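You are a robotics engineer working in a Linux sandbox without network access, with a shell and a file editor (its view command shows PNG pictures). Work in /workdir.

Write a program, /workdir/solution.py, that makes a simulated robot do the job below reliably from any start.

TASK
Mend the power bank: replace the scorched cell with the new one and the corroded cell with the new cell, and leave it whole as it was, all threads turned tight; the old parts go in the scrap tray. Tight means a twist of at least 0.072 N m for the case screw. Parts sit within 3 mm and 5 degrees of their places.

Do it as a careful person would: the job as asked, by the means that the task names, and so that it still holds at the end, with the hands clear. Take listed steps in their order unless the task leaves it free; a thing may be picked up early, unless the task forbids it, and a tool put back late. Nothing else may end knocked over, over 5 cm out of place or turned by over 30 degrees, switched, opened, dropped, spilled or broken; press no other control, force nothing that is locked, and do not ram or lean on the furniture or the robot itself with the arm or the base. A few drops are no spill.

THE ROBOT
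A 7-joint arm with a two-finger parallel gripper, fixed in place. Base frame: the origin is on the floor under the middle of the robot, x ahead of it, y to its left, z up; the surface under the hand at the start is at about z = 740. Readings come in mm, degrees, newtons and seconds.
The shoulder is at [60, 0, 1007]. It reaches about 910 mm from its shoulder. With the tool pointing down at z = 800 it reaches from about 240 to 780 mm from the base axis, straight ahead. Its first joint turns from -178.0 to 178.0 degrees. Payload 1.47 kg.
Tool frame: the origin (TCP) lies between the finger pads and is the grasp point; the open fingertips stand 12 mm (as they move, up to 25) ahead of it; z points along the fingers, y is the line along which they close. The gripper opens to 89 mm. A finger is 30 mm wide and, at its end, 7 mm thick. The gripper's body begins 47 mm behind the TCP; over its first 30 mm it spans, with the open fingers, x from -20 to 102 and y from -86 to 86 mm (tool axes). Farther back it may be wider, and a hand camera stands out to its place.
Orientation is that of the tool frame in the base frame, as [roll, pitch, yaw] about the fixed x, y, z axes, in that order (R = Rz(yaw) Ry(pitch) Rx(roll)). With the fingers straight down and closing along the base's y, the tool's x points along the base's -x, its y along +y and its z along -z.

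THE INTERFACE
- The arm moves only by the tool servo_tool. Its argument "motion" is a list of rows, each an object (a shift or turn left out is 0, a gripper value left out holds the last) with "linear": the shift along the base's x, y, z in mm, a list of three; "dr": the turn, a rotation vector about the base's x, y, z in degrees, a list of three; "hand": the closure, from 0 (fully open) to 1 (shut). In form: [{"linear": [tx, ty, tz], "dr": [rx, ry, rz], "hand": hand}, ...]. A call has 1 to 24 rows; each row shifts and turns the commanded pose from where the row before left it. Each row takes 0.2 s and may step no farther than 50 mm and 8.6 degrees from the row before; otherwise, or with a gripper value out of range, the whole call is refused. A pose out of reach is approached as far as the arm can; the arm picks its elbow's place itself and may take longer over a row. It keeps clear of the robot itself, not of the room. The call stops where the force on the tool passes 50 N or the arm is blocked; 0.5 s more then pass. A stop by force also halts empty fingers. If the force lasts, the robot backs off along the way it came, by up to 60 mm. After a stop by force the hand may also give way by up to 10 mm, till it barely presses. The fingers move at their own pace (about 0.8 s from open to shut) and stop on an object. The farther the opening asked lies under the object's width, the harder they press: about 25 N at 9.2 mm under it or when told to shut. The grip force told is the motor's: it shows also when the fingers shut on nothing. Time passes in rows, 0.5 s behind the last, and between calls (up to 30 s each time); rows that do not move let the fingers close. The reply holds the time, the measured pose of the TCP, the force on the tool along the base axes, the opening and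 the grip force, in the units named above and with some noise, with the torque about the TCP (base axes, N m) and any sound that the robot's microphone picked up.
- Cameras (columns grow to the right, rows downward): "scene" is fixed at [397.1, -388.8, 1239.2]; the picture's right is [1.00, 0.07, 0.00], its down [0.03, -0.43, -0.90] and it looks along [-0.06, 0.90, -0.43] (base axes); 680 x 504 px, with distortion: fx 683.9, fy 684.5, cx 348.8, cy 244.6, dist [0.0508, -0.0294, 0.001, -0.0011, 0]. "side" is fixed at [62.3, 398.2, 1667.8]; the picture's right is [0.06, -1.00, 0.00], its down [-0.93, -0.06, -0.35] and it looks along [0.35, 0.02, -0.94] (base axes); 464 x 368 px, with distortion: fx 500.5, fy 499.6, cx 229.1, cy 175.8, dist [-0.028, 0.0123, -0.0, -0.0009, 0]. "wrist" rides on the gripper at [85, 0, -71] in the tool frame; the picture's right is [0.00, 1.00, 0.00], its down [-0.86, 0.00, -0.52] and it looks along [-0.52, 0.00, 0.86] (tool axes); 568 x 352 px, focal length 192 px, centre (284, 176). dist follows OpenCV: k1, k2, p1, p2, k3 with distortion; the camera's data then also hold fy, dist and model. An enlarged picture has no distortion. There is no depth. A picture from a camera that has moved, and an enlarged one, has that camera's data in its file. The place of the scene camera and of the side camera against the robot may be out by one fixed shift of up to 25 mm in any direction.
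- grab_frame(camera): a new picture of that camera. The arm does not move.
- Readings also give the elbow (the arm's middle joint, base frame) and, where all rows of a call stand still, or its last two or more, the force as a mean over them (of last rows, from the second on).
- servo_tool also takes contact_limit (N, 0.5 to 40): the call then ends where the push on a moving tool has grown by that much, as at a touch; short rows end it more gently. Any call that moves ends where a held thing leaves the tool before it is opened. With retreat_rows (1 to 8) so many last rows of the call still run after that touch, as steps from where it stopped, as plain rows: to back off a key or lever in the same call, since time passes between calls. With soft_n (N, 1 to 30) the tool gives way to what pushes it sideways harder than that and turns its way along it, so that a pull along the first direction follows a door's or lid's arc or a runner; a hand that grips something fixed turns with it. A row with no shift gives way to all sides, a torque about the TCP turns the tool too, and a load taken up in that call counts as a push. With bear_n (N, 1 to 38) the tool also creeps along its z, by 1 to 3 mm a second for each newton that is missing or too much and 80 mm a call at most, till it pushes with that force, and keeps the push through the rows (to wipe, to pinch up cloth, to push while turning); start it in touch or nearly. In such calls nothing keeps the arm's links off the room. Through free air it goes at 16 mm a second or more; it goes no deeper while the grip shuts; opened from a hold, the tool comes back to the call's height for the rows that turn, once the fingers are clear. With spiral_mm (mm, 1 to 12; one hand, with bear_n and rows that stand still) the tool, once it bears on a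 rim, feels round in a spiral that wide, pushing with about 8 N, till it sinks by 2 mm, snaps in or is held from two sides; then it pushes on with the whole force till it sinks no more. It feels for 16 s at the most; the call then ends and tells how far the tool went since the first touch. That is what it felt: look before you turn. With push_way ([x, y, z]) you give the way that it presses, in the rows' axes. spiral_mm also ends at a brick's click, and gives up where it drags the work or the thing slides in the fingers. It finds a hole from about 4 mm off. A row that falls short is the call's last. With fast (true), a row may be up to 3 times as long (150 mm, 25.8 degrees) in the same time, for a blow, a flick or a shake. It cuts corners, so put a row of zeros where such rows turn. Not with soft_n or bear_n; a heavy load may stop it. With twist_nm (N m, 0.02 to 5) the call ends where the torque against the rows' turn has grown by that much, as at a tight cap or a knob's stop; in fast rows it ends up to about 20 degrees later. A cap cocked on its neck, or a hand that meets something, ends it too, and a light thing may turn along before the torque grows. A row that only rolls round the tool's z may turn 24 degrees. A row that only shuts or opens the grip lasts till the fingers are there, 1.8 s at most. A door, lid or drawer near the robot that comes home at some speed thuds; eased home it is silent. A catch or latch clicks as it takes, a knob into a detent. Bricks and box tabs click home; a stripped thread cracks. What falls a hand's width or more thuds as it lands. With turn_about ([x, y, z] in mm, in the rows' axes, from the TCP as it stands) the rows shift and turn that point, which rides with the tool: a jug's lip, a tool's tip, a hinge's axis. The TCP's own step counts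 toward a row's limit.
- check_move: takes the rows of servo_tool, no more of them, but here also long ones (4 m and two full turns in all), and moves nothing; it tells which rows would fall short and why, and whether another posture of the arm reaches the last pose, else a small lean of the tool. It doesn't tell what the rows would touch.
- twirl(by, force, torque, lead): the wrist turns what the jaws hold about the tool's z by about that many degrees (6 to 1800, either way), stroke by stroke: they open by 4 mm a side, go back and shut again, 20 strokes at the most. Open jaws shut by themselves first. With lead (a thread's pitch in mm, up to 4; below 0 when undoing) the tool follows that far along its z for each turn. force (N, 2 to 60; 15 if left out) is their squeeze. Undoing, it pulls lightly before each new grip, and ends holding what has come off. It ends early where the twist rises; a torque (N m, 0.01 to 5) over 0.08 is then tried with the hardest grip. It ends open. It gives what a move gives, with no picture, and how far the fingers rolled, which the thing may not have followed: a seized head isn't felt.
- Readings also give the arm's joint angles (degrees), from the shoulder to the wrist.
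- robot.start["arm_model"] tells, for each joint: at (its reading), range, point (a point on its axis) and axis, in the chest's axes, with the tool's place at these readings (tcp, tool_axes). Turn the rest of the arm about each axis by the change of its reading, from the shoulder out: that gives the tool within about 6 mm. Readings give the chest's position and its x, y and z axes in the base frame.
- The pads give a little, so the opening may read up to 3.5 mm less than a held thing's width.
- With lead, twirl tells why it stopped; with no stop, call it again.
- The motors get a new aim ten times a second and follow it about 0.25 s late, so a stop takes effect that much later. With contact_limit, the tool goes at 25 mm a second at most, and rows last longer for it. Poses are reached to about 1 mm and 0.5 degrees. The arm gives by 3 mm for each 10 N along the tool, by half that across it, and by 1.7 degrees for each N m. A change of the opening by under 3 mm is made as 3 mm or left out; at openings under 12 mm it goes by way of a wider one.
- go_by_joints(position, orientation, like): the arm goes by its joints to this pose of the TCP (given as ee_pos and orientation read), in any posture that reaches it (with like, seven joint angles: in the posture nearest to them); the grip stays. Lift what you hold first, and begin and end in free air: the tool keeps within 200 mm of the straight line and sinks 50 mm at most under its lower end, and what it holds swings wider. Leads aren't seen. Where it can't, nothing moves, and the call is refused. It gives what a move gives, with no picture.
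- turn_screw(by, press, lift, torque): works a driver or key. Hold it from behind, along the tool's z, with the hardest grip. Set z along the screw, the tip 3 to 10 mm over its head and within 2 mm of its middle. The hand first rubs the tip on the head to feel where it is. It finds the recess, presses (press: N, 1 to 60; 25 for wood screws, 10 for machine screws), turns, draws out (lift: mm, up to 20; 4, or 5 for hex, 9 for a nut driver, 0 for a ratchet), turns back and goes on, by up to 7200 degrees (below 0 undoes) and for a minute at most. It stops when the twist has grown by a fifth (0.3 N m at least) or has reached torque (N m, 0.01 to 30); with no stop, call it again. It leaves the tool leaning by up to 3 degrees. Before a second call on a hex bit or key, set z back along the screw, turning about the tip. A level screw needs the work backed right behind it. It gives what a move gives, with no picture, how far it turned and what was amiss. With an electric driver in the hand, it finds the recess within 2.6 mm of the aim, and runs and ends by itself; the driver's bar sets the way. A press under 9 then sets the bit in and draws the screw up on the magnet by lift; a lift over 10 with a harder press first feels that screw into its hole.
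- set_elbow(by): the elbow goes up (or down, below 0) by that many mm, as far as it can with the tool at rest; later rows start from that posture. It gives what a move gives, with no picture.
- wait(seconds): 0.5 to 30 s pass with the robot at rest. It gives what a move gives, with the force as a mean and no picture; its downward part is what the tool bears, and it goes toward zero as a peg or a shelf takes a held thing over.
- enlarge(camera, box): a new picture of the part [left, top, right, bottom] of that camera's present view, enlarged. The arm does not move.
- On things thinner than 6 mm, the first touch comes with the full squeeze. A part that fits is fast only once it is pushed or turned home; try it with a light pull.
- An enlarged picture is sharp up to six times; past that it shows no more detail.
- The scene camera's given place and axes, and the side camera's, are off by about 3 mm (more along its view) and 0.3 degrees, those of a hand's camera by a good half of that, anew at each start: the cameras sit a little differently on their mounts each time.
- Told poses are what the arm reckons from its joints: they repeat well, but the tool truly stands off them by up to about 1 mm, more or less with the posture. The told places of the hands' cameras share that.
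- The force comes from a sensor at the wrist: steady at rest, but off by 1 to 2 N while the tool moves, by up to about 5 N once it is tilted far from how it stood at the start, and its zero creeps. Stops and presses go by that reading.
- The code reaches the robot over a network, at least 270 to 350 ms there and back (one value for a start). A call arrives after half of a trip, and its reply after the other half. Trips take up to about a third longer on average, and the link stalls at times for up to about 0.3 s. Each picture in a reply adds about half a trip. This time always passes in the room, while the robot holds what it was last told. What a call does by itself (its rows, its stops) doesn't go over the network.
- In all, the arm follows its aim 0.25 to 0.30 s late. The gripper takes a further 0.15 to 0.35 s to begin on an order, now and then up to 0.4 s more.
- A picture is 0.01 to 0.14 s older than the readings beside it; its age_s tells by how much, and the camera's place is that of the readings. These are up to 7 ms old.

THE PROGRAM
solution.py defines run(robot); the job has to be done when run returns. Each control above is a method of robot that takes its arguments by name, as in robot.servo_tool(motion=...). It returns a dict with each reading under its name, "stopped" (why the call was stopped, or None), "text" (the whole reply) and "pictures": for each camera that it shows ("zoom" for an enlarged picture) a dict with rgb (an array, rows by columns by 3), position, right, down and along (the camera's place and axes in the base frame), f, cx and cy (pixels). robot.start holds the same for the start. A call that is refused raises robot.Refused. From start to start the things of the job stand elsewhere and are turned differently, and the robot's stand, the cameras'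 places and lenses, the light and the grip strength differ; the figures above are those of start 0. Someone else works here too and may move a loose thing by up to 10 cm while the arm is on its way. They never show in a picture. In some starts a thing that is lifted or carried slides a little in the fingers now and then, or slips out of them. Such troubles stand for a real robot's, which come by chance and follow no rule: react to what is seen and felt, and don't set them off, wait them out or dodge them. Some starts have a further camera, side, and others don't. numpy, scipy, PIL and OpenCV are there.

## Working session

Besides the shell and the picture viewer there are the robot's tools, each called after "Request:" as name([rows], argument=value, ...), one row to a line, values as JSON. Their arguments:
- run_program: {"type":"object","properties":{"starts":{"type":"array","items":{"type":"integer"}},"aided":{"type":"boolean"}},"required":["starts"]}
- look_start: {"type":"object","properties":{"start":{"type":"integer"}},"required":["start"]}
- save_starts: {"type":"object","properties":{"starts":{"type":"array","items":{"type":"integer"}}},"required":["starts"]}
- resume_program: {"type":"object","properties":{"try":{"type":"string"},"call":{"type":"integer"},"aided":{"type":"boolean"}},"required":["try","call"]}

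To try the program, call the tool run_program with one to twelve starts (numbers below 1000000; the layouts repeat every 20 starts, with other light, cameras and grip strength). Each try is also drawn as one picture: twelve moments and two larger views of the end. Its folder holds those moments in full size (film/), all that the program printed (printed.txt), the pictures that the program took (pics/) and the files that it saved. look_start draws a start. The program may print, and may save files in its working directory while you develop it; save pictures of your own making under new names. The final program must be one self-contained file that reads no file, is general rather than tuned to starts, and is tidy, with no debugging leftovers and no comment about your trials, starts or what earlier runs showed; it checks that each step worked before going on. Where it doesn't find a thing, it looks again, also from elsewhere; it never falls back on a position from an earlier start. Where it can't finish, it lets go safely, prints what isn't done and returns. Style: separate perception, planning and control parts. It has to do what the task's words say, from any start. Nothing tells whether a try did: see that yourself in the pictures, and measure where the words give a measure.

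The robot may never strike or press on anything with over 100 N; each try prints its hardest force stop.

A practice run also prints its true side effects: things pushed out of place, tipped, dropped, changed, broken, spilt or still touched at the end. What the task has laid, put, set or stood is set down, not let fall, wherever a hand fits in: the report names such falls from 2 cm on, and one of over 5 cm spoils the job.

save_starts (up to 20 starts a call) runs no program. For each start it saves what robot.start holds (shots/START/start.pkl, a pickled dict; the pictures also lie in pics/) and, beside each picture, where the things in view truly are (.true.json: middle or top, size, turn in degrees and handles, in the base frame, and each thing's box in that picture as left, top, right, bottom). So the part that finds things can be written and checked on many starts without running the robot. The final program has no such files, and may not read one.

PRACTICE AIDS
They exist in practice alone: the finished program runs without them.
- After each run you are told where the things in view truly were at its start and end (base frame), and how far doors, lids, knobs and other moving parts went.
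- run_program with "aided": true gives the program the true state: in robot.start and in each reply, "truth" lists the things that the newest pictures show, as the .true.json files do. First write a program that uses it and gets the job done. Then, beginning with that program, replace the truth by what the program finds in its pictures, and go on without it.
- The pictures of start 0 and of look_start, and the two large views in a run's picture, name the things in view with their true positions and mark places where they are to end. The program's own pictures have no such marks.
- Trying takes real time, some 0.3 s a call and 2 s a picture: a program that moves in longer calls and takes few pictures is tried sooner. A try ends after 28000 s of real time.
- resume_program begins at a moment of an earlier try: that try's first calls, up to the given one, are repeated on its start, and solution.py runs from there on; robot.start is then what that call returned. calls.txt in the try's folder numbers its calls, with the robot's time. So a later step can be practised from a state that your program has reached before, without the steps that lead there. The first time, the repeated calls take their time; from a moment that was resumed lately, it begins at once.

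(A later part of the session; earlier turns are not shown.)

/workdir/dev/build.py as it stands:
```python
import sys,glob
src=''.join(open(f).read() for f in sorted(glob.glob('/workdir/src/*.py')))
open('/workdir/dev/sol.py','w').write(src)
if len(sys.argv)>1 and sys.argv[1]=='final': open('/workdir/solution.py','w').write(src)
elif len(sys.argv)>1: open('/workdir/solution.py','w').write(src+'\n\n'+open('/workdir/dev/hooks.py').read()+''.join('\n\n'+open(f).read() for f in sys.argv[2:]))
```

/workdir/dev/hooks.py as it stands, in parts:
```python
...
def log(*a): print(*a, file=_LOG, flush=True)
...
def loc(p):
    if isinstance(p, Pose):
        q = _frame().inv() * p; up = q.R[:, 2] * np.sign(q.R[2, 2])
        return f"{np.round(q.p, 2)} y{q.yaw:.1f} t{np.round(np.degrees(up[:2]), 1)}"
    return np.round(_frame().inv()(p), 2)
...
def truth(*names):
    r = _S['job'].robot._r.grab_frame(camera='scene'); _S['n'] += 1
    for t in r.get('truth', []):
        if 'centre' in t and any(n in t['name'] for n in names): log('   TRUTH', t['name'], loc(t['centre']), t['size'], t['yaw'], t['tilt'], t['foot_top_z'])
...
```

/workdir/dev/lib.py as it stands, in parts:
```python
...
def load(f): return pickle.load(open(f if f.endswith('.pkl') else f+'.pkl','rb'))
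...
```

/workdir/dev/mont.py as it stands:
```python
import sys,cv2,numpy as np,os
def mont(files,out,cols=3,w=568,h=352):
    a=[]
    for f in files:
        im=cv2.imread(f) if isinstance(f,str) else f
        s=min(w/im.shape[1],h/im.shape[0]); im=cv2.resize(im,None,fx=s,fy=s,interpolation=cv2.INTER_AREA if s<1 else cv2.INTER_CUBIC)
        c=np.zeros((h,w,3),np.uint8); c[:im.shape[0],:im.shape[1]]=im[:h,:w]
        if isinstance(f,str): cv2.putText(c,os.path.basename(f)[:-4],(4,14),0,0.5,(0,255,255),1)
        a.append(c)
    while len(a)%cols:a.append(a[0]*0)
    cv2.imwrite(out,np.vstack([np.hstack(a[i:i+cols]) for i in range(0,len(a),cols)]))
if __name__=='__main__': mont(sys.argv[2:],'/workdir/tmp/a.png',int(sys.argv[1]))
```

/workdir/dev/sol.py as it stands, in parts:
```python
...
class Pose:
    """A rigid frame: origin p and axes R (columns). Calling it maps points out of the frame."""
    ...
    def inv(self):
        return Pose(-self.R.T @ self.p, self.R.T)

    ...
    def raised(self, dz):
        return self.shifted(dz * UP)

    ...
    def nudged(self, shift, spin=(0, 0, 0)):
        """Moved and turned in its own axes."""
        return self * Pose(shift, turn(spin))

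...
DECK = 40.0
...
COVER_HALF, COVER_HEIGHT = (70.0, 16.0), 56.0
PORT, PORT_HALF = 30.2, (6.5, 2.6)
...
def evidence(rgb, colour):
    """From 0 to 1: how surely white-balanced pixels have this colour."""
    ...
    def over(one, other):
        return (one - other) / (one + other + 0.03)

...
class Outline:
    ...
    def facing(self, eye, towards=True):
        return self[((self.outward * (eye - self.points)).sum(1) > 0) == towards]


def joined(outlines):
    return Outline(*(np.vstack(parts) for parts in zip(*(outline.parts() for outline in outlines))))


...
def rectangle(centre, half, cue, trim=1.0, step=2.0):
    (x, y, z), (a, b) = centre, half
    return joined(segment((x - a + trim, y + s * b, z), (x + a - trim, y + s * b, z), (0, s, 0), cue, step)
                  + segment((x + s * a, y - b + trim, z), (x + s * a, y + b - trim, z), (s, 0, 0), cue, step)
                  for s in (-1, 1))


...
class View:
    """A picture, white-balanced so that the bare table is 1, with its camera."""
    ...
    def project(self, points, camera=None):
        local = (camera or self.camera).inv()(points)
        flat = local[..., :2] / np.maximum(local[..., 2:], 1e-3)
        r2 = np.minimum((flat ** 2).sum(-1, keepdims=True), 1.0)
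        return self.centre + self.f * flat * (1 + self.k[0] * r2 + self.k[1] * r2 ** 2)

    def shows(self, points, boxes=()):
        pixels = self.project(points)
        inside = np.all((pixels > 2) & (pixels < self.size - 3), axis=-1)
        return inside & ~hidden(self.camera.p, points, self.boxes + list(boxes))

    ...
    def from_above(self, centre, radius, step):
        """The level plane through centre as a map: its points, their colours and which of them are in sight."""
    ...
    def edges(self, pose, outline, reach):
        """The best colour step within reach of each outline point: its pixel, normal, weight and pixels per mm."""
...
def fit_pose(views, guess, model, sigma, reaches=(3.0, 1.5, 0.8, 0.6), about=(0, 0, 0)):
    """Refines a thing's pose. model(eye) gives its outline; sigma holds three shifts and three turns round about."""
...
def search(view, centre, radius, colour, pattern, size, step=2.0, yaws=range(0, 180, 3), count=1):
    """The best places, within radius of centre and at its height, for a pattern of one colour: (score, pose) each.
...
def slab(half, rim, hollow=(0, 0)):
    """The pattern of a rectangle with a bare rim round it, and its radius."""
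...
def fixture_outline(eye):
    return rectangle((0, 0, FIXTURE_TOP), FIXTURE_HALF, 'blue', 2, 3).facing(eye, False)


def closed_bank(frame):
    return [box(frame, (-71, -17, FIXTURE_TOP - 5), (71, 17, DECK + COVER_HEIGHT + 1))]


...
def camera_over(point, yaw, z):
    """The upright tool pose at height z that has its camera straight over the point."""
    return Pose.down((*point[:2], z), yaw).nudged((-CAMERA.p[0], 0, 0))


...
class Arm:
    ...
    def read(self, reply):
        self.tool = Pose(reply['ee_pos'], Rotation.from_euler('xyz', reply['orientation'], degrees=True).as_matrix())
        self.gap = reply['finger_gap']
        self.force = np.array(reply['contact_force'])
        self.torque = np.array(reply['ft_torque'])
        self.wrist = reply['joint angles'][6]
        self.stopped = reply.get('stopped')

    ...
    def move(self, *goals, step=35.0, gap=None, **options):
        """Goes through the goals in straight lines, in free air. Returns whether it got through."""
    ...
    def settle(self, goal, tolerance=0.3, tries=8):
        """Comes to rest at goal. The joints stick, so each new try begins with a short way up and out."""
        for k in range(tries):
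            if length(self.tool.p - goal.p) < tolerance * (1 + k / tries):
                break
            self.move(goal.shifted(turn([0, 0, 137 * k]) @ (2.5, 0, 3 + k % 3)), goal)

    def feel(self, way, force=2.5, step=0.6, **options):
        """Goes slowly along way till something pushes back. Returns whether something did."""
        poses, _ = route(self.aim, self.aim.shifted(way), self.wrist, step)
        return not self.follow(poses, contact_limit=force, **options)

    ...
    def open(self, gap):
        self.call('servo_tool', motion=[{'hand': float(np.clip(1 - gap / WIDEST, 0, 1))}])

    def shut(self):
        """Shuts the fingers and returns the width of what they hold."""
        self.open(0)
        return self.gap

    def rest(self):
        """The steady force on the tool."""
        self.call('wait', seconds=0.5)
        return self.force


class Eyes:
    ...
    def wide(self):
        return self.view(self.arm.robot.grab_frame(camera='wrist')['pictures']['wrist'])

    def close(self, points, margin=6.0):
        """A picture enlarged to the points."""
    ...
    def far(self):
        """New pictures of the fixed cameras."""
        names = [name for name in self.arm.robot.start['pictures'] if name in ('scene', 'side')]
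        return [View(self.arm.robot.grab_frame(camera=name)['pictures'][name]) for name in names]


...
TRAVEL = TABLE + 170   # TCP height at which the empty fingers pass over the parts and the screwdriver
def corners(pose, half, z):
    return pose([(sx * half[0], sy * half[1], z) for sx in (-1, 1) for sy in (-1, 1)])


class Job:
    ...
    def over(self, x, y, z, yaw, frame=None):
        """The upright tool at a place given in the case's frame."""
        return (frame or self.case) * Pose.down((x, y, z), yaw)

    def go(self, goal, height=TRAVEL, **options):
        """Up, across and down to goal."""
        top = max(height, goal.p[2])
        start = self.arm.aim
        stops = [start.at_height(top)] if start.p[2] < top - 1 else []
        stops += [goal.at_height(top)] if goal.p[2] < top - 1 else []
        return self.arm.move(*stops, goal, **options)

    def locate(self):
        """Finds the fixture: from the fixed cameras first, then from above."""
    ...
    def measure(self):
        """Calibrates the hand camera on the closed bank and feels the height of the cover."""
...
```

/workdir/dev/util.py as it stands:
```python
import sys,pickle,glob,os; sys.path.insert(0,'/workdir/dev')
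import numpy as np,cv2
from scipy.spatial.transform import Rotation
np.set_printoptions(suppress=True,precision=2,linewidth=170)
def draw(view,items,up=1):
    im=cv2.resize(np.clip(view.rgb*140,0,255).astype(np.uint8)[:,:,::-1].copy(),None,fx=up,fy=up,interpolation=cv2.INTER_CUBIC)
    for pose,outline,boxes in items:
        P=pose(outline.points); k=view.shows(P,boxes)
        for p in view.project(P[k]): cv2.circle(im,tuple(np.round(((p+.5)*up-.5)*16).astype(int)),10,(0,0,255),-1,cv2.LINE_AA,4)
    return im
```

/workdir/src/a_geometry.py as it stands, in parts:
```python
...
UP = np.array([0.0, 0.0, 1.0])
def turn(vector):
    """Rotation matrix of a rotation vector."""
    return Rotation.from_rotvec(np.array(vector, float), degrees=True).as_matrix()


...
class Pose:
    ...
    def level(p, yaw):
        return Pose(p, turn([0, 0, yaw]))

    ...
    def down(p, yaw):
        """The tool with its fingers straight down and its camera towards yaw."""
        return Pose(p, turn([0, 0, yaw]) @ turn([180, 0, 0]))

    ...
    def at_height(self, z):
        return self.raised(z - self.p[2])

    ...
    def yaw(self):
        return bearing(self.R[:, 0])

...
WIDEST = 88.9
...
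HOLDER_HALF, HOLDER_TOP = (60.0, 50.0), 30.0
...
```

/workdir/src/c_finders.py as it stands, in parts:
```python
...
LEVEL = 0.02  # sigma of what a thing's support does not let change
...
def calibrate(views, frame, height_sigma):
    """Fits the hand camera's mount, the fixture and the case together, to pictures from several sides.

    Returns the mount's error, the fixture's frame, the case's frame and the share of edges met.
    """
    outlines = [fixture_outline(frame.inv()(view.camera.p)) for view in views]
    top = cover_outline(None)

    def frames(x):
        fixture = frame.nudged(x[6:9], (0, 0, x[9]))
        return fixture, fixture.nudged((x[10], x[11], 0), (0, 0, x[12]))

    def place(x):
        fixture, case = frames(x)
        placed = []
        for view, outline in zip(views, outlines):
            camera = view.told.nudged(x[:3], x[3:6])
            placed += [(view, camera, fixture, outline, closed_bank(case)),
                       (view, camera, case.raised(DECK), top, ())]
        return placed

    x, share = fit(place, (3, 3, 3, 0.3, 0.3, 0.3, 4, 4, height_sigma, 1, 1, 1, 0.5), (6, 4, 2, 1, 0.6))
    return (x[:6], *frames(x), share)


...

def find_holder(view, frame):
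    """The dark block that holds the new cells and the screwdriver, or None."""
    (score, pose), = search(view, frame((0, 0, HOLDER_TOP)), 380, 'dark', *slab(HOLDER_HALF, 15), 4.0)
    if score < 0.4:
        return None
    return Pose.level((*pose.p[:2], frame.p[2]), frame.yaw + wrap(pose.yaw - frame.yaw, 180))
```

```bash
cd /workdir && cut -c1-230 runs/015_start0/log.txt; for s in 0 1 2 5 6 9 10 12 14 15 16 18; do echo "== $s"; grep -E "FIX|feel|HOLDER|Error" runs/015_start$s/log.txt | cut -c1-170; grep "fit calibrate" runs/015_start$s/log.txt | head -1| cut -c48-170; done
```

```text
  #1 pic v001 far<places<locate f 684 [680 504]
  #2 pic v002 far<places<locate f 500 [464 368]
  #3 pic v003 view<wide<places f 192 [568 352]
  search fixture_candidates<places<locate v001 [(0.66, '[371.74 359.74 758.  ] y150.0 t[0. 0.]'), (0.14, '[545.74 185.74 758.  ] y90.0 t[0. 0.]')]
  search fixture_candidates<places<locate v002 [(0.41, '[365.74 359.74 758.  ] y120.0 t[0. 0.]'), (0.1, '[551.74 533.74 758.  ] y150.0 t[0. 0.]')]
  search fixture_candidates<places<locate v003 [(0.28, '[359.74 353.74 758.  ] y120.0 t[0. 0.]'), (0.12, '[551.74 551.74 758.  ] y120.0 t[0. 0.]')]
#4 7s move<go<locate [ 315.6  296.  1075. ] y48.9 t[-0.1  0.1] F [ 0.1 -0.1 -0.6] T [0.01, 0.02, 0.0] g 88.9 0.0 q7 -2  
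  #5 pic v004 view<wide<locate f 192 [568 352]
  search find_fixture<locate v004 [(0.6, '[381.27 363.27 766.  ] y135.0 t[0. 0.]')]
  fit find_fixture<locate ['v004'] x [ 0.23 -0.91  0.14] share 1.00
#6 9s move<go<measure [  0.24 -70.11 334.7 ] y90.2 t[-0.2 -0. ] F [ 0.   0.  -0.2] T [-0.007, -0.007, 0.0] g 88.9 0.0 q7 2  
  #7 pic v005 view<wide<measure f 192 [568 352]
#8 11s move<go<measure [  0.55   0.18 170.2 ] y90.2 t[0.3 0. ] F [-0.1 -0.1 -0.1] T [0.014, -0.014, 0.0] g 88.9 0.1 q7 4  
  #9 pic v006 view<close<measure f 597 [568 352]
#10 15s move<go<measure [  0.41   0.04 169.5 ] y179.8 t[0.1 0.1] F [0.  0.1 0.4] T [-0.028, 0.0, 0.0] g 88.9 0.1 q7 -85  
  #11 pic v007 view<close<measure f 361 [568 352]
#12 21s move<go<measure [  0.76  -0.03 170.3 ] y-0.0 t[-0.  -0.3] F [-0.1  0.2 -0.1] T [-0.035, -0.007, 0.01] g 88.9 0.0 q7 94  
  #13 pic v008 view<close<measure f 363 [568 352]
  fit calibrate<measure ['v006', 'v007', 'v008'] x [-0.37 -0.89 -1.42 -0.33 -0.17 -0.1  -1.62  0.18 -0.67 -0.02 -0.1   0.07  0.02] share 0.98
#14 26s move<go<measure [ -0.52   0.01 131.07] y90.1 t[-0.2  0.1] F [0.  0.1 0. ] T [-0.021, 0.007, 0.01] g 14.8 0.1 q7 5  
#15 31s feel<measure [ -0.16   0.22 121.77] y90.1 t[-0.1  0.1] F [0.  0.4 1. ] T [-0.071, 0.0, 0.0] g 14.8 0.1 q7 5 STOP stopped in row 21: the force on the tool changed by as much as was asked; the commanded pose now lie 
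#16 32s move<measure [ -0.23  -0.28 131.77] y90.1 t[-0.2 -0. ] F [-0.4  0.  -0.1] T [-0.0, -0.057, 0.0] g 14.8 0.1 q7 5  
  fit calibrate<measure ['v006', 'v007', 'v008'] x [-0.26 -0.22 -1.92 -0.2  -0.21 -0.12 -0.16  0.01 -0.    0.01  0.01  0.06  0.01] share 1.00
FIX [379.66 363.85 739.9 ] -44.86448964112699 case [0.01 0.06 0.  ] y0.0 t[0. 0.] mount [-0.26 -0.22 -1.92 -0.2  -0.21 -0.12]
#17 34s move<go [-60.04   0.28 126.3 ] y90.1 t[-0.2 -0. ] F [-0.1  0.1  0. ] T [-0.028, -0.014, 0.0] g 15.2 0.0 q7 13  
  #18 pic v009 view<close f 1133 [568 352]
#19 36s move<go [ 60.17  -0.14 125.9 ] y90.1 t[0. 0.] F [ 0.1 -0.  -0.2] T [-0.021, 0.021, 0.0] g 15.2 0.1 q7 -3  
  #20 pic v010 view<close f 1128 [568 352]
#21 39s move<go [ -0.15  -0.5  169.8 ] y90.1 t[0.3 0. ] F [-0.2  0.2  0. ] T [-0.042, -0.028, 0.0] g 88.9 0.1 q7 4  
  search find_holder v005 [(0.7, '[237.59   0.5   30.  ] y179.9 t[0. 0.]')]
HOLDER [237.59   0.5    0.  ] y-0.1 t[0. 0.]
#22 42s move<go [237.41 -74.74 175.4 ] y90.0 t[ 0.3 -0. ] F [-0.1  0.1  0.3] T [-0.035, -0.021, 0.01] g 88.9 0.1 q7 -27  
  #23 pic v011 view<close f 490 [568 352]
#24 44s move<go [237.52 -54.3  150.2 ] y89.6 t[ 0.1 -0.2] F [0.  0.  0.1] T [-0.014, 0.0, 0.0] g 88.9 0.0 q7 -26  
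  #25 pic v012 view<close f 635 [568 352]
#26 49s move<go [207.53   0.5  150.1 ] y179.8 t[-0.  -0.1] F [-0.2  0.5  0.2] T [-0.085, -0.028, 0.01] g 88.9 0.1 q7 -109  
  #27 pic v013 view<close f 722 [568 352]
#28 52s move<go [237.58 -29.27 149.4 ] y179.7 t[-0.  -0.1] F [-0.2  0.1 -0.2] T [-0.021, -0.035, 0.0] g 88.9 0.0 q7 -114  
  #29 pic v014 view<close f 980 [568 352]
ZOOMSHAPE (352, 568, 3) 269.7
   TRUTH cell [218.56 -29.16  36.1 ] [16.0, 16.0, 65.0] -45.0 0 [744.0, 809.0]
   TRUTH cell [279.37 -29.3   36.1 ] [16.0, 16.0, 65.0] -45.0 0 [744.0, 809.0]
   TRUTH stubby screwdriver [246.29  33.71  52.1 ] [95.0, 36.0, 33.0] -3.0 88 [743.0, 841.0]
END 51.8
== 0
#15 31s feel<measure [ -0.16   0.22 121.77] y90.1 t[-0.1  0.1] F [0.  0.4 1. ] T [-0.071, 0.0, 0.0] g 14.8 0.1 q7 5 STOP stopped in row 21: the force on the tool changed 
FIX [379.66 363.85 739.9 ] -44.86448964112699 case [0.01 0.06 0.  ] y0.0 t[0. 0.] mount [-0.26 -0.22 -1.92 -0.2  -0.21 -0.12]
HOLDER [237.59   0.5    0.  ] y-0.1 t[0. 0.]
] x [-0.37 -0.89 -1.42 -0.33 -0.17 -0.1  -1.62  0.18 -0.67 -0.02 -0.1   0.07  0.02] share 0.98
== 1
#15 32s feel<measure [ -0.57  -0.01 120.77] y89.8 t[-0.  -0.1] F [-0.1 -0.3  0.5] T [0.014, -0.014, 0.01] g 15.1 0.1 q7 -18 STOP stopped in row 22: the force on the tool 
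FIX [555.61 327.71 739.6 ] -44.85244047525657 case [-0.29  0.06  0.  ] y-0.1 t[0. 0.] mount [ 0.26 -1.64 -0.58 -0.76 -0.1  -0.05]
HOLDER [237.59   0.45   0.  ] y-0.1 t[0. 0.]
] x [ 0.26 -1.42 -0.95 -0.76 -0.1  -0.05 -1.02 -1.99  0.03  0.01 -0.29  0.06 -0.06] share 0.96
== 2
#15 32s feel<measure [  0.03  -0.47 120.37] y89.9 t[-0.  -0.1] F [0.2 0.1 0.8] T [-0.035, 0.035, 0.0] g 15.1 0.1 q7 -2 STOP stopped in row 23: the force on the tool chang
FIX [379.11 294.27 739.9 ] -45.07785053367773 case [-0.42  0.11  0.  ] y-0.0 t[0. 0.] mount [ 0.84 -1.7   0.12 -0.29  0.1   0.05]
HOLDER [229.1   -1.45   0.  ] y-2.9 t[0. 0.]
] x [ 1.17 -2.1  -0.59 -0.59 -0.01 -0.03  1.84  0.02  0.73 -0.02 -0.08  0.04 -0.05] share 0.95
== 5
#15 31s feel<measure [ -0.38   0.63 122.93] y89.8 t[ 0.1 -0. ] F [ 0.1 -0.1  0.6] T [-0.007, 0.007, 0.0] g 14.4 0.0 q7 -17 STOP stopped in row 17: the force on the tool c
FIX [449.66 221.37 738.7 ] -44.709257800645375 case [0.12 0.19 0.  ] y-0.1 t[0. 0.] mount [ 0.19  1.34 -5.09 -0.26 -0.1  -0.07]
HOLDER [223.43  -2.9    0.  ] y-87.3 t[0. 0.]
] x [ 0.09  0.2  -3.63 -0.35 -0.07 -0.05 -1.63 -0.27 -3.03 -0.02  0.02  0.2  -0.02] share 0.99
== 6
#16 34s feel<measure [ -0.25   0.15 123.4 ] y89.9 t[0.  0.1] F [ 0.1 -0.1  0.7] T [-0.021, -0.007, 0.01] g 14.5 0.1 q7 3 STOP stopped in row 18: the force on the tool cha
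FIX [484.3  256.27 739.3 ] -45.05079812076914 case [0.16 0.2  0.  ] y0.0 t[0. 0.] mount [ 0.02  1.63 -5.5  -0.59 -0.16 -0.11]
HOLDER [237.59   1.28   0.  ] y0.1 t[0. 0.]
] x [-0.16 -0.09 -3.69 -0.8  -0.1  -0.06 -1.04 -1.36 -2.9  -0.03 -0.05  0.18  0.02] share 0.95
== 9
#15 32s feel<measure [  0.1    0.07 121.79] y89.9 t[ 0.1 -0.1] F [-0.1 -0.1  0.5] T [-0.0, -0.014, 0.0] g 14.4 0.0 q7 -2 STOP stopped in row 21: the force on the tool cha
FIX [377.18 294.22 740.  ] -44.97406103303299 case [-0.03  0.02  0.  ] y-0.0 t[0. 0.] mount [ 2.01 -0.85 -1.95 -0.41 -0.08 -0.08]
HOLDER [237.59   0.96   0.  ] y-0.0 t[0. 0.]
] x [ 2.02 -1.16 -1.45 -0.41 -0.08 -0.08  0.71 -0.46 -0.59  0.02 -0.03  0.02 -0.02] share 0.96
== 10
#15 32s feel<measure [ -0.52  -0.12 121.78] y89.9 t[-0.2  0. ] F [-0.1 -0.1  0.4] T [-0.028, -0.0, 0.01] g 15.2 0.2 q7 2 STOP stopped in row 21: the force on the tool cha
FIX [412.95 398.41 739.7 ] -45.05336278871921 case [-0.07  0.01  0.  ] y-0.0 t[0. 0.] mount [-0.76  0.74 -1.88 -0.52  0.07  0.04]
HOLDER [231.93   1.28   0.  ] y-2.9 t[0. 0.]
] x [-0.76  0.43 -1.38 -0.52  0.07  0.04 -0.24 -1.87 -0.88  0.02 -0.07  0.01 -0.01] share 0.99
== 12
#15 32s feel<measure [  0.36   0.04 122.58] y89.8 t[-0.2  0. ] F [0.  0.2 0.4] T [-0.05, 0.01, 0.01] g 14.8 0.1 q7 -16 STOP stopped in row 18: the force on the tool chang
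FIX [ 424.36 -110.54  739.9 ] -89.84913060374983 case [-0.   -0.04  0.  ] y0.0 t[0. 0.] mount [-0.46 -0.44 -3.29 -0.46 -0.06 -0.01]
HOLDER [231.25   0.14   0.  ] y-0.2 t[0. 0.]
] x [-0.47 -1.15 -2.12 -0.46 -0.05 -0.02 -0.25 -0.04 -1.48 -0.04 -0.   -0.04  0.04] share 0.95
== 14
#16 35s feel<measure [  0.2    0.22 122.06] y90.0 t[-0.   0.1] F [-0.1 -0.2  0.5] T [0.02, -0.02, 0.01] g 15.7 0.0 q7 -17 STOP stopped in row 19: the force on the tool ch
FIX [ 423.67 -160.8   739.7 ] -89.93972415230004 case [0.2  0.05 0.  ] y-0.0 t[0. 0.] mount [ 1.05  0.24 -2.09 -0.38  0.12  0.05]
HOLDER [235.25   0.51   0.  ] y-0.1 t[0. 0.]
] x [ 1.06 -0.19 -1.35 -0.38  0.11  0.05  2.01 -1.77 -1.16  0.04  0.21  0.05 -0.  ] share 0.95
== 15
#16 33s feel<measure [  0.17   0.45 122.04] y89.9 t[ 0.1 -0.2] F [ 0.3 -0.   0.9] T [-0.01, 0.04, -0.01] g 14.8 0.1 q7 -1 STOP stopped in row 19: the force on the tool ch
FIX [425.95  -9.43 739.8 ] -89.94480104037883 case [0.19 0.14 0.  ] y-0.0 t[0. 0.] mount [ 0.97  0.37 -1.56 -0.42  0.14  0.06]
HOLDER [235.25   0.53   0.  ] y-0.1 t[0. 0.]
] x [ 0.97 -0.06 -0.84 -0.42  0.14  0.06  1.91 -1.34 -1.04  0.03  0.2   0.14 -0.02] share 0.97
== 16
#15 30s feel<measure [  0.45  -0.06 123.11] y89.7 t[-0.1  0. ] F [0.2 0.2 0.6] T [-0.007, 0.035, 0.02] g 14.8 0.1 q7 -18 STOP stopped in row 16: the force on the tool cha
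FIX [484.47 258.83 739.9 ] -44.72556516957592 case [-0.3   0.14  0.  ] y-0.0 t[0. 0.] mount [-0.58 -0.41 -5.17 -0.38  0.08  0.05]
HOLDER [231.93  -0.05   0.  ] y2.7 t[0. 0.]
] x [-0.38 -1.78 -3.53 -0.52  0.01 -0.    0.75  1.26 -2.01 -0.03 -0.12  0.15 -0.04] share 0.98
== 18
#15 31s feel<measure [ -0.33   0.22 122.54] y89.9 t[ 0. -0.] F [ 0.1 -0.4  0.2] T [0.057, 0.014, 0.01] g 14.8 0.1 q7 -3 STOP stopped in row 17: the force on the tool chan
FIX [414.97 329.11 739.9 ] -45.16238729155706 case [-0.03 -0.04  0.  ] y0.1 t[0. 0.] mount [ 0.4  -0.47 -3.83 -0.52  0.   -0.01]
HOLDER [237.58   1.74   0.  ] y0.2 t[0. 0.]
] x [ 0.38 -1.17 -2.69 -0.53  0.01 -0.01  0.32 -0.17 -1.44 -0.08 -0.03 -0.04  0.05] share 0.97
```

```bash
cd /workdir && cat >> dev/util.py <<'E'
def ldv(f,mount=None):
    import sol
    d=pickle.load(open(f,'rb')); v=sol.View(d['picture'],d['white'],d['mount'] if mount is None else mount,d['tool'] and sol.Pose(*d['tool']),d['gap'])
    v.state={k:sol.Pose(*x) for k,x in d['state'].items()}; v.mount=d['mount']; v.who=d['who']; return v
E
cat > tmp/joint.py <<'E'
import sys; sys.path.insert(0,'/workdir/dev')
from util import *; from sol import *
D=[]
for r in sorted(glob.glob('/workdir/runs/015_start*/')):
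    last=ldv(r+'v009.pkl'); V=[ldv(r+f'v00{i}.pkl',last.mount) for i in (6,7,8)]
    F,C=last.state['fixture'],last.state['case']; obs=[]
    for v in V:
        e=F.inv()(v.camera.p); co=rectangle((0,0,56),COVER_HALF,'any',5,3)
        for kind,pose,o,b in (('f',F,fixture_outline(e),closed_bank(C)),('p',C.raised(DECK),joined(rectangle((s*PORT,0,56),PORT_HALF,'dark',.8,1) for s in (-1,1)),()),('cn',C.raised(DECK),co.facing(e),()),('cf',C.raised(DECK),co.facing(e,False),())):
            o=o[v.shows(pose(o.points),b)]
            if len(o.points): obs.append((v,kind,pose,o,v.edges(pose,o,1.0)))
    D.append((last.mount,obs))
names='ftop fa fb port pa pb cna cnb cfa cfb px py'.split()
def res(d,x,g):
    out=[];W=[]
    for v,kind,pose,o,(pix,n,w,sc) in d[1]:
        cam=v.told.nudged(d[0][:3]+x[:3],d[0][3:]+x[3:6]); P=o.points.copy()
        if kind=='f': P=P+o.outward*[g[1],g[2],0]+[0,0,g[0]]; q=pose.nudged((x[6],x[7],0),(0,0,x[8]))
        else:
            q=pose.nudged((x[9],x[10],0),(0,0,x[11]))
            if kind=='p': P=P+o.outward*[g[4],g[5],0]+np.sign(P)*[g[3],0,0]
            if kind=='cn': P=P+o.outward*[g[6],g[7],0]
            if kind=='cf': P=P+o.outward*[g[8],g[9],0]
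        out.append(((v.project(q(P),cam)+g[10:12]-pix)*n).sum(1)/sc); W.append(w)
    return np.concatenate(out),np.concatenate(W)
for free in (range(10),range(12)):
  X=np.zeros((len(D),12)); g=np.zeros(12); N=X.size+12
  for it in range(4):
    A=np.zeros((N,N)); b=np.zeros(N); rms=[]
    for i,d in enumerate(D):
        r,w=res(d,X[i],g); w=np.sqrt(w/(1+(r/.2)**2))/.25; rms.append(np.median(abs(r)))
        J=np.stack([(res(d,X[i]+.01*e,g)[0]-r)/.01 for e in np.eye(12)]+[(res(d,X[i],g+.01*e)[0]-r)/.01 for e in np.eye(12)],1)*w[:,None]
        idx=np.r_[12*i:12*i+12,X.size:N]; A[np.ix_(idx,idx)]+=J.T@J; b[idx]+=J.T@(r*w)
        s=np.array([1,1,2,.15,.15,.15]); k=np.arange(12*i,12*i+6); A[k,k]+=1/s**2; b[k]+=(d[0]+X[i,:6])/s**2
    for k in range(12): A[X.size+k,X.size+k]+=.01 if k in free else 1e9
    dx=np.linalg.solve(A,b); X-=dx[:X.size].reshape(X.shape); g-=dx[X.size:]
  print(dict(zip(names,np.round(g,2).tolist())),np.mean(rms))
  M=np.array([d[0] for d in D])+X[:,:6]; print(M.mean(0),M.std(0))
print(np.c_[M,X[:,6:]])
E
python3 tmp/joint.py; cd runs; python3 ../dev/mont.py 3 015_start0/v00{6,7,8}_calibrate.jpg; python3 - <<'E'
import sys; sys.path.insert(0,'/workdir/dev')
from util import *; from mont import mont
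mont([f'/workdir/runs/015_start0/v00{i}_calibrate.jpg' for i in (6,7,8)]+[draw(ldv(f'/workdir/runs/015_start0/v{i:03d}.pkl'),[]) for i in range(9,15)],'/workdir/tmp/a.png',3)
E
```

```text
{'ftop': 0.24, 'fa': -0.82, 'fb': -0.57, 'port': -0.22, 'pa': -0.04, 'pb': -0.01, 'cna': -0.49, 'cnb': -0.32, 'cfa': -0.68, 'cfb': -0.2, 'px': -0.0, 'py': 0.0} 0.08521160716750335
[ 0.28  0.42 -0.38 -0.23 -0.01 -0.02] [0.75 0.89 1.81 0.1  0.08 0.05]
{'ftop': 0.1, 'fa': -0.8, 'fb': -0.57, 'port': -0.19, 'pa': -0.05, 'pb': -0.03, 'cna': -0.42, 'cnb': -0.41, 'cfa': -0.65, 'cfb': -0.19, 'px': -0.01, 'py': 1.41} 0.08071065189519387
[ 0.28  0.39 -0.49 -0.41 -0.01 -0.02] [0.75 0.89 1.82 0.1  0.08 0.04]
[[-0.44 -0.04  0.35 -0.28 -0.15 -0.07  0.24  0.   -0.02  0.14  0.02 -0.02]
 [ 0.32 -0.48  1.82 -0.51 -0.12 -0.07 -0.06  0.04 -0.04  0.19  0.02  0.01]
 [-0.69  1.3   0.31 -0.47  0.05  0.06  0.01  0.01 -0.04  0.05  0.01 -0.04]
 [-0.54  0.4  -0.89 -0.31 -0.03  0.01  0.02  0.02  0.03  0.03 -0.   -0.01]
 [ 0.94  0.96  0.32 -0.26  0.14  0.02 -0.01  0.03  0.04 -0.08  0.04  0.05]
 [ 1.07  0.82  0.49 -0.43  0.1   0.01 -0.07  0.08  0.02 -0.13  0.04  0.04]
 [-0.23 -0.12 -3.01 -0.46 -0.03 -0.02 -0.26  0.06 -0.01  0.02 -0.01  0.01]
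 [ 0.31  0.23 -1.61 -0.44  0.03 -0.    0.02  0.02  0.07  0.04  0.03  0.01]
 [ 0.98 -1.37  2.47 -0.35  0.04 -0.01 -0.21  0.06  0.06  0.1   0.02  0.04]
 [-0.12  1.24 -3.12 -0.44 -0.   -0.02  0.21 -0.   -0.04  0.03  0.03 -0.01]
 [-0.16  2.05 -3.22 -0.62 -0.1  -0.05  0.27  0.05  0.    0.07 -0.01 -0.03]
 [ 1.86 -0.28  0.22 -0.35 -0.04 -0.1   0.04  0.05  0.03  0.01  0.03  0.04]]
```

View /workdir/tmp/a.png

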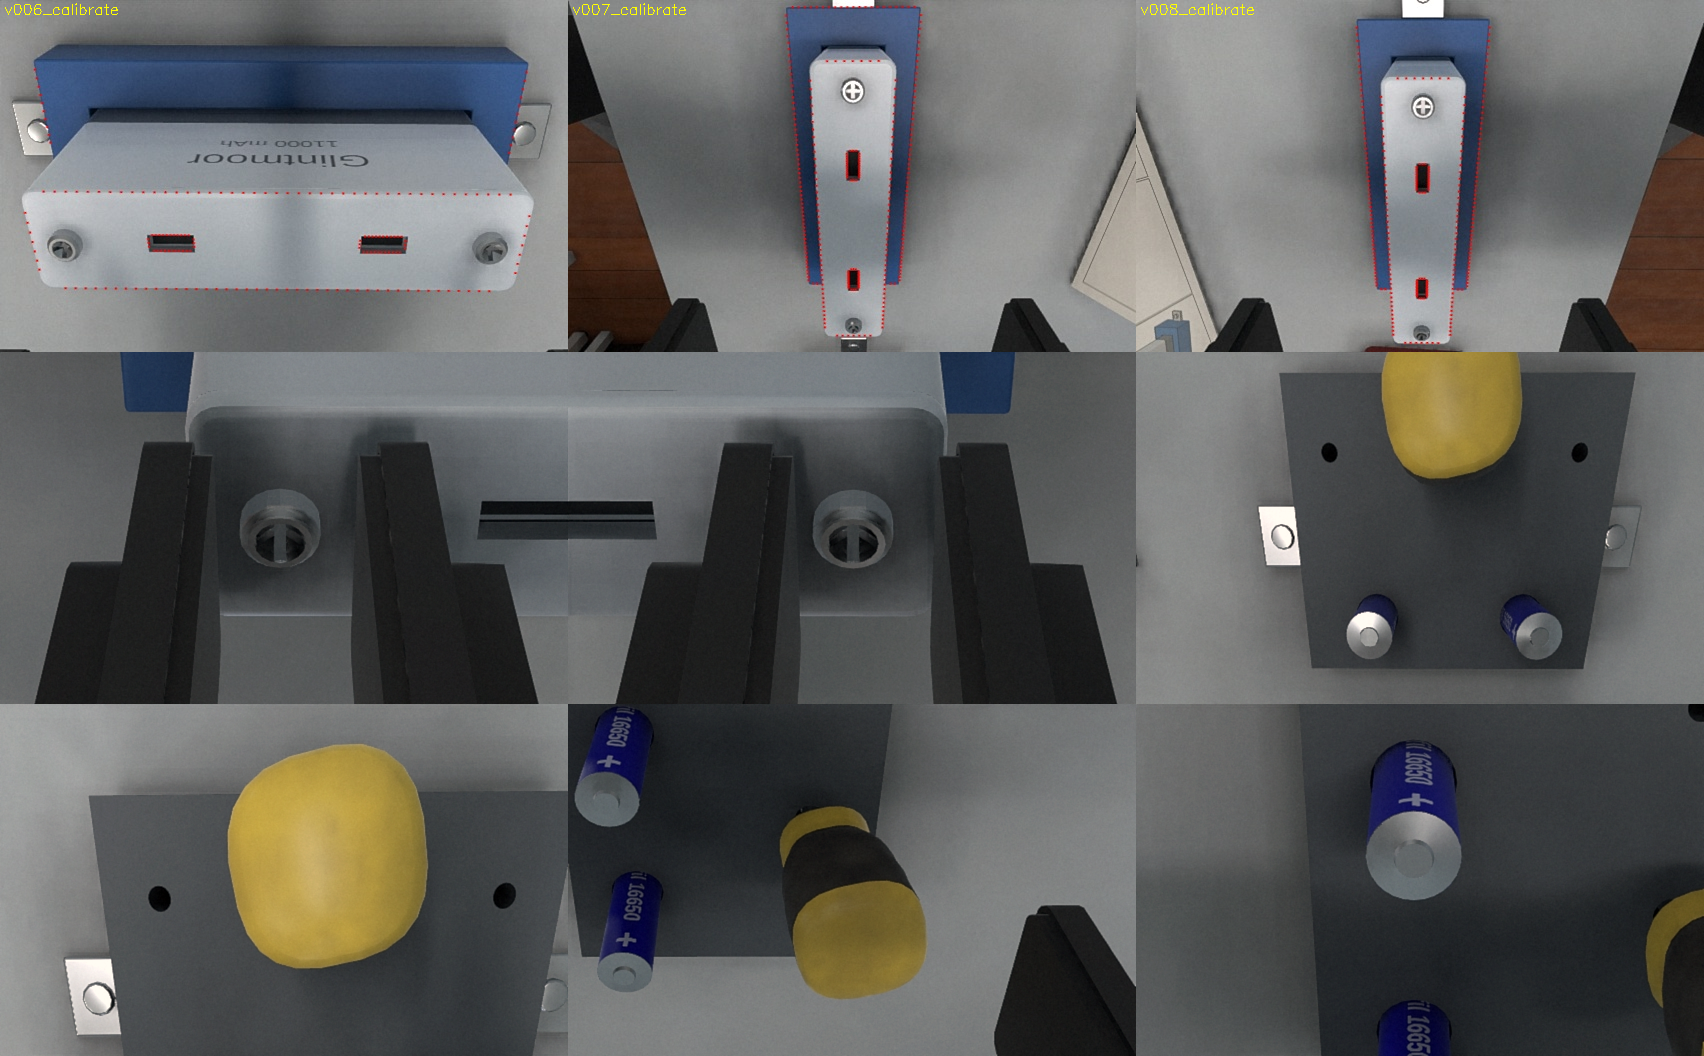

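```bash
cd /workdir && sed -i 's/^FIXTURE_HALF, FIXTURE_TOP = .*/FIXTURE_HALF, FIXTURE_TOP = (87.5, 33.7), 26.2/; s/^COVER_HALF, COVER_HEIGHT = .*/COVER_HALF, COVER_HEIGHT = (69.45, 15.75), 56.0/; s/^PORT, PORT_HALF = .*/PORT, PORT_HALF = 30.0, (6.5, 2.6)/' src/a_geometry.py && sed -i 's/(3, 3, 3, 0.3, 0.3, 0.3, 4, 4, height_sigma/(3, 3, 3, 0.6, 0.3, 0.3, 4, 4, height_sigma/' src/c_finders.py && python3 - <<'E'
import re
s=open('/workdir/src/c_finders.py').read()
i=s.index('def find_holder')
s=s[:i]+'''def spot_holder(view, frame):
    """Roughly where the dark block with the new cells and the screwdriver is, or None."""
    (score, pose), = search(view, frame((0, 0, HOLDER_TOP / 2)), 380, 'dark', *slab(HOLDER_HALF, 25), 4.0)
    return pose.at_height(frame.p[2]) if score > 0.4 else None


def find_holder(view, near):
    """The block's frame from a picture taken above it, or None."""
    (score, pose), = search(view, near((0, 0, HOLDER_TOP)), 50, 'dark', *slab(HOLDER_HALF, 8, (48, 38)))
    pose, share = fit_pose([view], pose.at_height(near.p[2]), holder_outline, (5, 5, LEVEL, LEVEL, LEVEL, 3), (5, 3, 1))
    return pose if score > 0.4 and share > 0.4 else None


def spot_driver(view, near, radius):
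    """Roughly where the screwdriver's yellow cap is, or None."""
    (score, pose), = search(view, near, radius, 'yellow', *slab((15, 15), 14), yaws=(0, 45))
    return pose.p if score > 0.4 else None


def find_cap(view, near, yaw):
    """The middle of the screwdriver's cap from above, turned so that y crosses its flats, near to this yaw."""
    points, rgb, seen = view.from_above(near, 32, 0.25)
    count, labels, stats, _ = cv2.connectedComponentsWithStats(((evidence(rgb, 'yellow') > 0.5) & seen).astype('uint8'))
    if count < 2 or stats[1:, cv2.CC_STAT_AREA].max() * 0.25 ** 2 < 600:
        return None
    cap = points[labels == 1 + stats[1:, cv2.CC_STAT_AREA].argmax()]
    across = min(yaw + np.arange(-45, 45), key=lambda a: np.ptp(cap @ turn([0, 0, a])[:, 1]))
    local = cap @ turn([0, 0, across])
    return Pose.level(turn([0, 0, across]) @ (local.min(0) + local.max(0)) / 2, across)


'''
open('/workdir/src/c_finders.py','w').write(s)
E
cat > dev/x2.py <<'E'
def scene(job, p, zoom=6, cam='scene'):
    v = _S.setdefault(cam, None) or job.eyes.far()[0 if cam == 'scene' else 1]; _S[cam] = v
    c = v.project(np.array(p)); h = v.size / 2 / zoom; c = np.clip(c, h, v.size - h)
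    z = View(job.robot.enlarge(camera=cam, box=[*(c - h).tolist(), *(c + h).tolist()])['pictures']['zoom'])
    cv2.imwrite(z.name + '_scene.jpg', z.raw[:, :, ::-1])
def _run0(robot):
    job = Job(robot); arm = job.arm; eyes = job.eyes
    job.locate(); job.measure()
    log('FIX', job.fixture.p, job.fixture.yaw, 'case', loc(job.case), 'mount', eyes.mount)
    near = spot_holder(job.overview, job.fixture); out = job.fixture.yaw + 90
    job.go(camera_over(near.p, out, TRAVEL + 40), gap=WIDEST)
    view = eyes.close(corners(near, (80, 80), 30)); holder = find_holder(view, near); log('HOLDER', loc(holder))
    p = spot_driver(view, holder((0, 0, 90)), 70)
    job.go(camera_over(p, out, TRAVEL - 20)); cap = find_cap(eyes.close(p, 35), p, out); log('CAP', loc(cap))
    grip = Pose.down(cap.p, cap.yaw).at_height(holder.p[2] + 86)
    job.go(grip, TRAVEL - 20, gap=55); arm.settle(grip); eyes.wide(); scene(job, grip.p - 20 * UP, 4)
    arm.shut(); arm.rest(); scene(job, grip.p - 20 * UP, 4); truth('screwdriver')
    arm.move(arm.aim.raised(45), step=8); arm.rest(); truth('screwdriver')
    eyes.close(arm.tool([(0, 0, 20), (0, 0, 90)]), 10); eyes.close(arm.tool((0, 0, 80)), 10); scene(job, arm.tool((0, 0, 60)))
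    job.go(job.over(45, 0, 96 + 95, 90), TRAVEL + 50); eyes.close(arm.tool((0, 0, 80)), 10); scene(job, arm.tool((0, 0, 80)))
    arm.feel(-20 * UP); eyes.close(arm.tool((0, 0, 80)), 10); scene(job, arm.tool((0, 0, 80))); truth('screwdriver')
    arm.move(arm.aim.raised(10))
    _pickle.dump({k: (v.p, v.R) for k, v in dict(fixture=job.fixture, case=job.case, holder=holder, grip=grip).items()} | dict(mount=eyes.mount, white=eyes.white), open('state.pkl', 'wb'))
E
python3 dev/build.py dev dev/x2.py
```

```text
(no output)
```

Request:
run_program(starts=[0,12], aided=true)

```text
start 0: the program ran to its end; ended at 72 s after 46 calls; force stops 0; side effects: pb driver is still touched; picture: runs/016_start0/film.png
truly, at the start (base frame, mm): lower case middle [378.0, 364.0, 789.0], turned -45.0 degrees; circuit board middle [378.0, 364.0, 824.0], turned -45.0 degrees; top cover middle [378.0, 364.0, 808.0], turned -45.0 degrees; cell middle [514.0, 189.0, 776.0], turned -45.0 degrees; cell middle [557.0, 146.0, 776.0], turned -45.0 degrees; case screw middle [336.0, 406.0, 833.0], turned -45.0 degrees; case screw middle [420.0, 322.0, 833.0], turned -45.0 degrees; scrap tray top [215.0, 542.0, 742.0], turned -50.0 degrees; stubby screwdriver middle [578.0, 214.0, 792.0], turned -3.0 degrees; leaflet middle [504.0, 634.0, 873.0], turned -46.0 degrees; scrap tray middle [215.0, 542.0, 755.0], turned -50.0 degrees
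truly, at the end (base frame, mm): lower case middle [378.0, 364.0, 789.0], turned -45.0 degrees; circuit board middle [378.0, 364.0, 824.0], turned -45.0 degrees; top cover middle [378.0, 364.0, 808.0], turned -45.0 degrees; cell middle [514.0, 189.0, 776.0], turned -45.0 degrees; cell middle [557.0, 146.0, 776.0], turned -45.0 degrees; case screw middle [336.0, 406.0, 833.0], turned -45.0 degrees; case screw middle [420.0, 322.0, 833.0], turned -45.0 degrees; scrap tray top [215.0, 542.0, 742.0], turned -50.0 degrees; stubby screwdriver middle [412.0, 331.0, 893.0], turned -8.0 degrees; leaflet middle [504.0, 634.0, 873.0], turned -46.0 degrees; scrap tray middle [215.0, 542.0, 755.0], turned -50.0 degrees
[ WARN:0@20.416] global loadsave.cpp:1063 imwrite_ Unsupported depth image for selected encoder is fallbacked to CV_8U.

start 12: the program ran to its end; ended at 68 s after 44 calls; force stops 0; side effects: pb driver is still touched; picture: runs/016_start12/film.png
truly, at the start (base frame, mm): lower case middle [425.0, -110.0, 789.0], turned -90.0 degrees; circuit board middle [425.0, -110.0, 824.0], turned -90.0 degrees; top cover middle [425.0, -110.0, 808.0], turned -90.0 degrees; cell middle [397.0, -330.0, 776.0], turned -90.0 degrees; cell middle [397.0, -390.0, 776.0], turned -90.0 degrees; case screw middle [425.0, -51.0, 833.0], turned -90.0 degrees; case screw middle [425.0, -170.0, 833.0], turned -90.0 degrees; scrap tray top [500.0, 202.0, 742.0], turned -118.0 degrees; stubby screwdriver middle [460.0, -357.0, 792.0], turned -48.0 degrees
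truly, at the end (base frame, mm): lower case middle [425.0, -110.0, 789.0], turned -90.0 degrees; circuit board middle [425.0, -110.0, 824.0], turned -90.0 degrees; top cover middle [425.0, -110.0, 808.0], turned -90.0 degrees; cell middle [397.0, -330.0, 776.0], turned -90.0 degrees; cell middle [397.0, -390.0, 776.0], turned -90.0 degrees; case screw middle [425.0, -51.0, 833.0], turned -90.0 degrees; case screw middle [425.0, -170.0, 833.0], turned -90.0 degrees; scrap tray top [500.0, 202.0, 742.0], turned -118.0 degrees; stubby screwdriver middle [425.0, -157.0, 893.0], turned -64.0 degrees; leaflet middle [732.0, -102.0, 873.0], turned -86.0 degrees; scrap tray middle [500.0, 202.0, 755.0], turned -118.0 degrees
[ WARN:0@18.827] global loadsave.cpp:1063 imwrite_ Unsupported depth image for selected encoder is fallbacked to CV_8U.
```

```bash
cd /workdir && sed -n '/FIX/,$p' runs/016_start0/log.txt | grep -v pic | cut -c1-190; sed -n '/HOLDER/,$p' runs/016_start12/log.txt | grep -E "CAP|TRUTH|feel|rest|Err"| cut -c1-190; cat > dev/show.py <<'E'
import sys; sys.path.insert(0,'/workdir/dev')
from util import *; from mont import mont
# usage: show.py RUN COLS n n n ...   (fit overlay if there is one)
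r=f'/workdir/runs/{sys.argv[1]}/'; ims=[]
for a in sys.argv[3:]:
    if ':' in a: rr,a=a.split(':'); r=f'/workdir/runs/{rr}/'
    raw=a.endswith('r'); lo,_,hi=a.rstrip('r').partition('-')
    for n in range(int(lo),int(hi or lo)+1):
        j=sorted(glob.glob(r+f'v{n:03d}_*.jpg'),key=os.path.getmtime)
        im=cv2.imread(j[-1]) if j and not raw else draw(ldv(r+f'v{n:03d}.pkl'),[])
        cv2.putText(im,f'{r.split("/")[-2]} {n}',(4,14),0,.5,(0,255,255),1); ims.append(im)
mont(ims,'/workdir/tmp/a.png',int(sys.argv[2]))
E
python3 dev/show.py 016_start0 3 9-11 13-21
```

```text
FIX [379.71 363.8  739.8 ] -44.86933765964352 case [-0.04  0.1   0.  ] y-0.0 t[0. 0.] mount [-0.4  -0.    0.37 -0.09 -0.15 -0.08]
  search spot_holder v005 [(0.7, '[246.07   0.35  15.  ] y179.9 t[0. 0.]')]
#17 36s move<go [246.02 -84.71 210.5 ] y90.0 t[0.1 0.1] F [-0.2  0.1  0. ] T [-0.021, -0.035, 0.0] g 88.9 0.1 q7 -28  
  search find_holder v009 [(0.68, '[250.31  -3.02  30.  ] y179.9 t[0. 0.]')]
  fit find_holder ['v009'] x [ 0.66 -1.92 -0.01  0.    0.    0.11] share 0.89
HOLDER [249.66  -1.11  -0.01] y180.0 t[-0.  0.]
  search spot_driver v009 [(0.63, '[245.48  30.    89.99] y44.9 t[0. 0.]')]
#19 39s move<go [245.1  -55.01 149.6 ] y90.0 t[0.  0.1] F [-0.1  0.4 -0.2] T [-0.057, 0.0, 0.0] g 88.9 0.1 q7 -27  
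CAP [245.57  33.34  89.99] y101.0 t[0. 0.]
#21 41s move<go [245.72  33.09  86.2 ] y100.8 t[-0.2 -0. ] F [-0.2  0.2  0. ] T [-0.028, -0.028, 0.01] g 55.0 0.1 q7 -35  
#22 43s move<settle [245.51  33.31  85.4 ] y101.1 t[-0.   0.2] F [0.2 0.2 0.1] T [-0.049, 0.035, 0.0] g 55.0 0.0 q7 -35  
#23 45s move<settle [245.23  33.16  86.4 ] y101.1 t[-0.   0.1] F [0.  0.1 0.1] T [-0.028, 0.0, 0.01] g 55.0 0.0 q7 -35  
#24 46s move<settle [245.44  33.09  85.8 ] y101.1 t[-0.   0.2] F [-0.1 -0.1  0.2] T [0.007, -0.007, 0.01] g 55.0 0.0 q7 -35  
#29 51s open<shut [245.51  33.02  86.  ] y101.1 t[-0.   0.2] F [-0.1  0.   0.3] T [-0.021, -0.035, 0.01] g 33.9 24.8 q7 -35  {'mean force': [-0.11, 0.11, 0.22]}
#30 52s rest [245.51  33.02  86.  ] y101.1 t[-0.   0.2] F [-0.1  0.1  0.2] T [-0.014, -0.028, 0.01] g 33.9 24.7 q7 -35  {'mean force': [-0.08, 0.09, 0.23]}
   TRUTH stubby screwdriver [246.93  33.02  52.2 ] [95.0, 36.0, 33.0] 1.0 88 [743.0, 840.0]
#33 55s move [245.65  33.3  131.5 ] y101.1 t[-0.   0.1] F [-0.3  0.3 -0.9] T [-0.043, -0.042, 0.0] g 33.9 24.3 q7 -35  
#34 57s rest [245.58  33.09 131.1 ] y101.1 t[-0.   0.2] F [-0.2  0.1 -0.9] T [-0.021, -0.035, 0.0] g 33.9 24.6 q7 -35  {'mean force': [-0.08, 0.24, -0.97]}
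   TRUTH stubby screwdriver [246.93  33.02  97.2 ] [95.0, 36.0, 33.0] 1.0 88 [788.0, 885.0]
#39 62s move<go [ 44.12   0.32 191.  ] y90.0 t[-0.2 -0.2] F [-0.1  0.3 -0.7] T [-0.042, -0.014, 0.01] g 33.9 24.3 q7 -1  
#42 69s feel [ 44.97   0.88 177.8 ] y90.0 t[-0.2 -0.1] F [-0.3  0.1  0.5] T [-0.021, -0.049, 0.0] g 33.5 24.1 q7 -1 STOP stopped in row 24: the force on the tool changed by as much as was as
   TRUTH stubby screwdriver [ 46.03   0.95 144.2 ] [95.0, 36.0, 33.0] -8.0 88 [835.0, 932.0]
#46 72s move [ 44.97  -0.11 187.3 ] y90.0 t[-0.2 -0.1] F [-0.2 -0.1 -0.7] T [-0.0, -0.028, 0.0] g 33.5 24.7 q7 -1  
END 72.0
CAP [245.43  32.81  90.  ] y101.0 t[0. 0.]
#28 48s rest [245.49  32.9   86.4 ] y101.1 t[ 0.  -0.1] F [-0.2  0.4  0.1] T [-0.06, -0.05, 0.01] g 34.0 26.1 q7 -61  {'mean force': [0.38, 0.11, 0.03]}
   TRUTH stubby screwdriver [246.39  34.7   52.1 ] [95.0, 36.0, 33.0] -51.0 88 [743.0, 841.0]
#32 53s rest [245.09  33.11 130.7 ] y101.1 t[ 0.1 -0.1] F [ 0.1  0.1 -1. ] T [-0.02, 0.03, 0.0] g 34.0 25.9 q7 -60  {'mean force': [0.14, -0.07, -0.93]}
   TRUTH stubby screwdriver [246.39  34.7   96.1 ] [95.0, 36.0, 33.0] -51.0 88 [787.0, 885.0]
#40 65s feel [ 44.87   0.5  178.2 ] y90.0 t[-0.2 -0. ] F [-0.2  0.2  0.3] T [-0.04, -0.02, 0.01] g 34.0 25.8 q7 -21 STOP stopped in row 24: the force on the tool changed by as much as was as
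   TRUTH stubby screwdriver [ 46.28   1.4  144.1 ] [95.0, 36.0, 33.0] -65.0 88 [835.0, 933.0]
```

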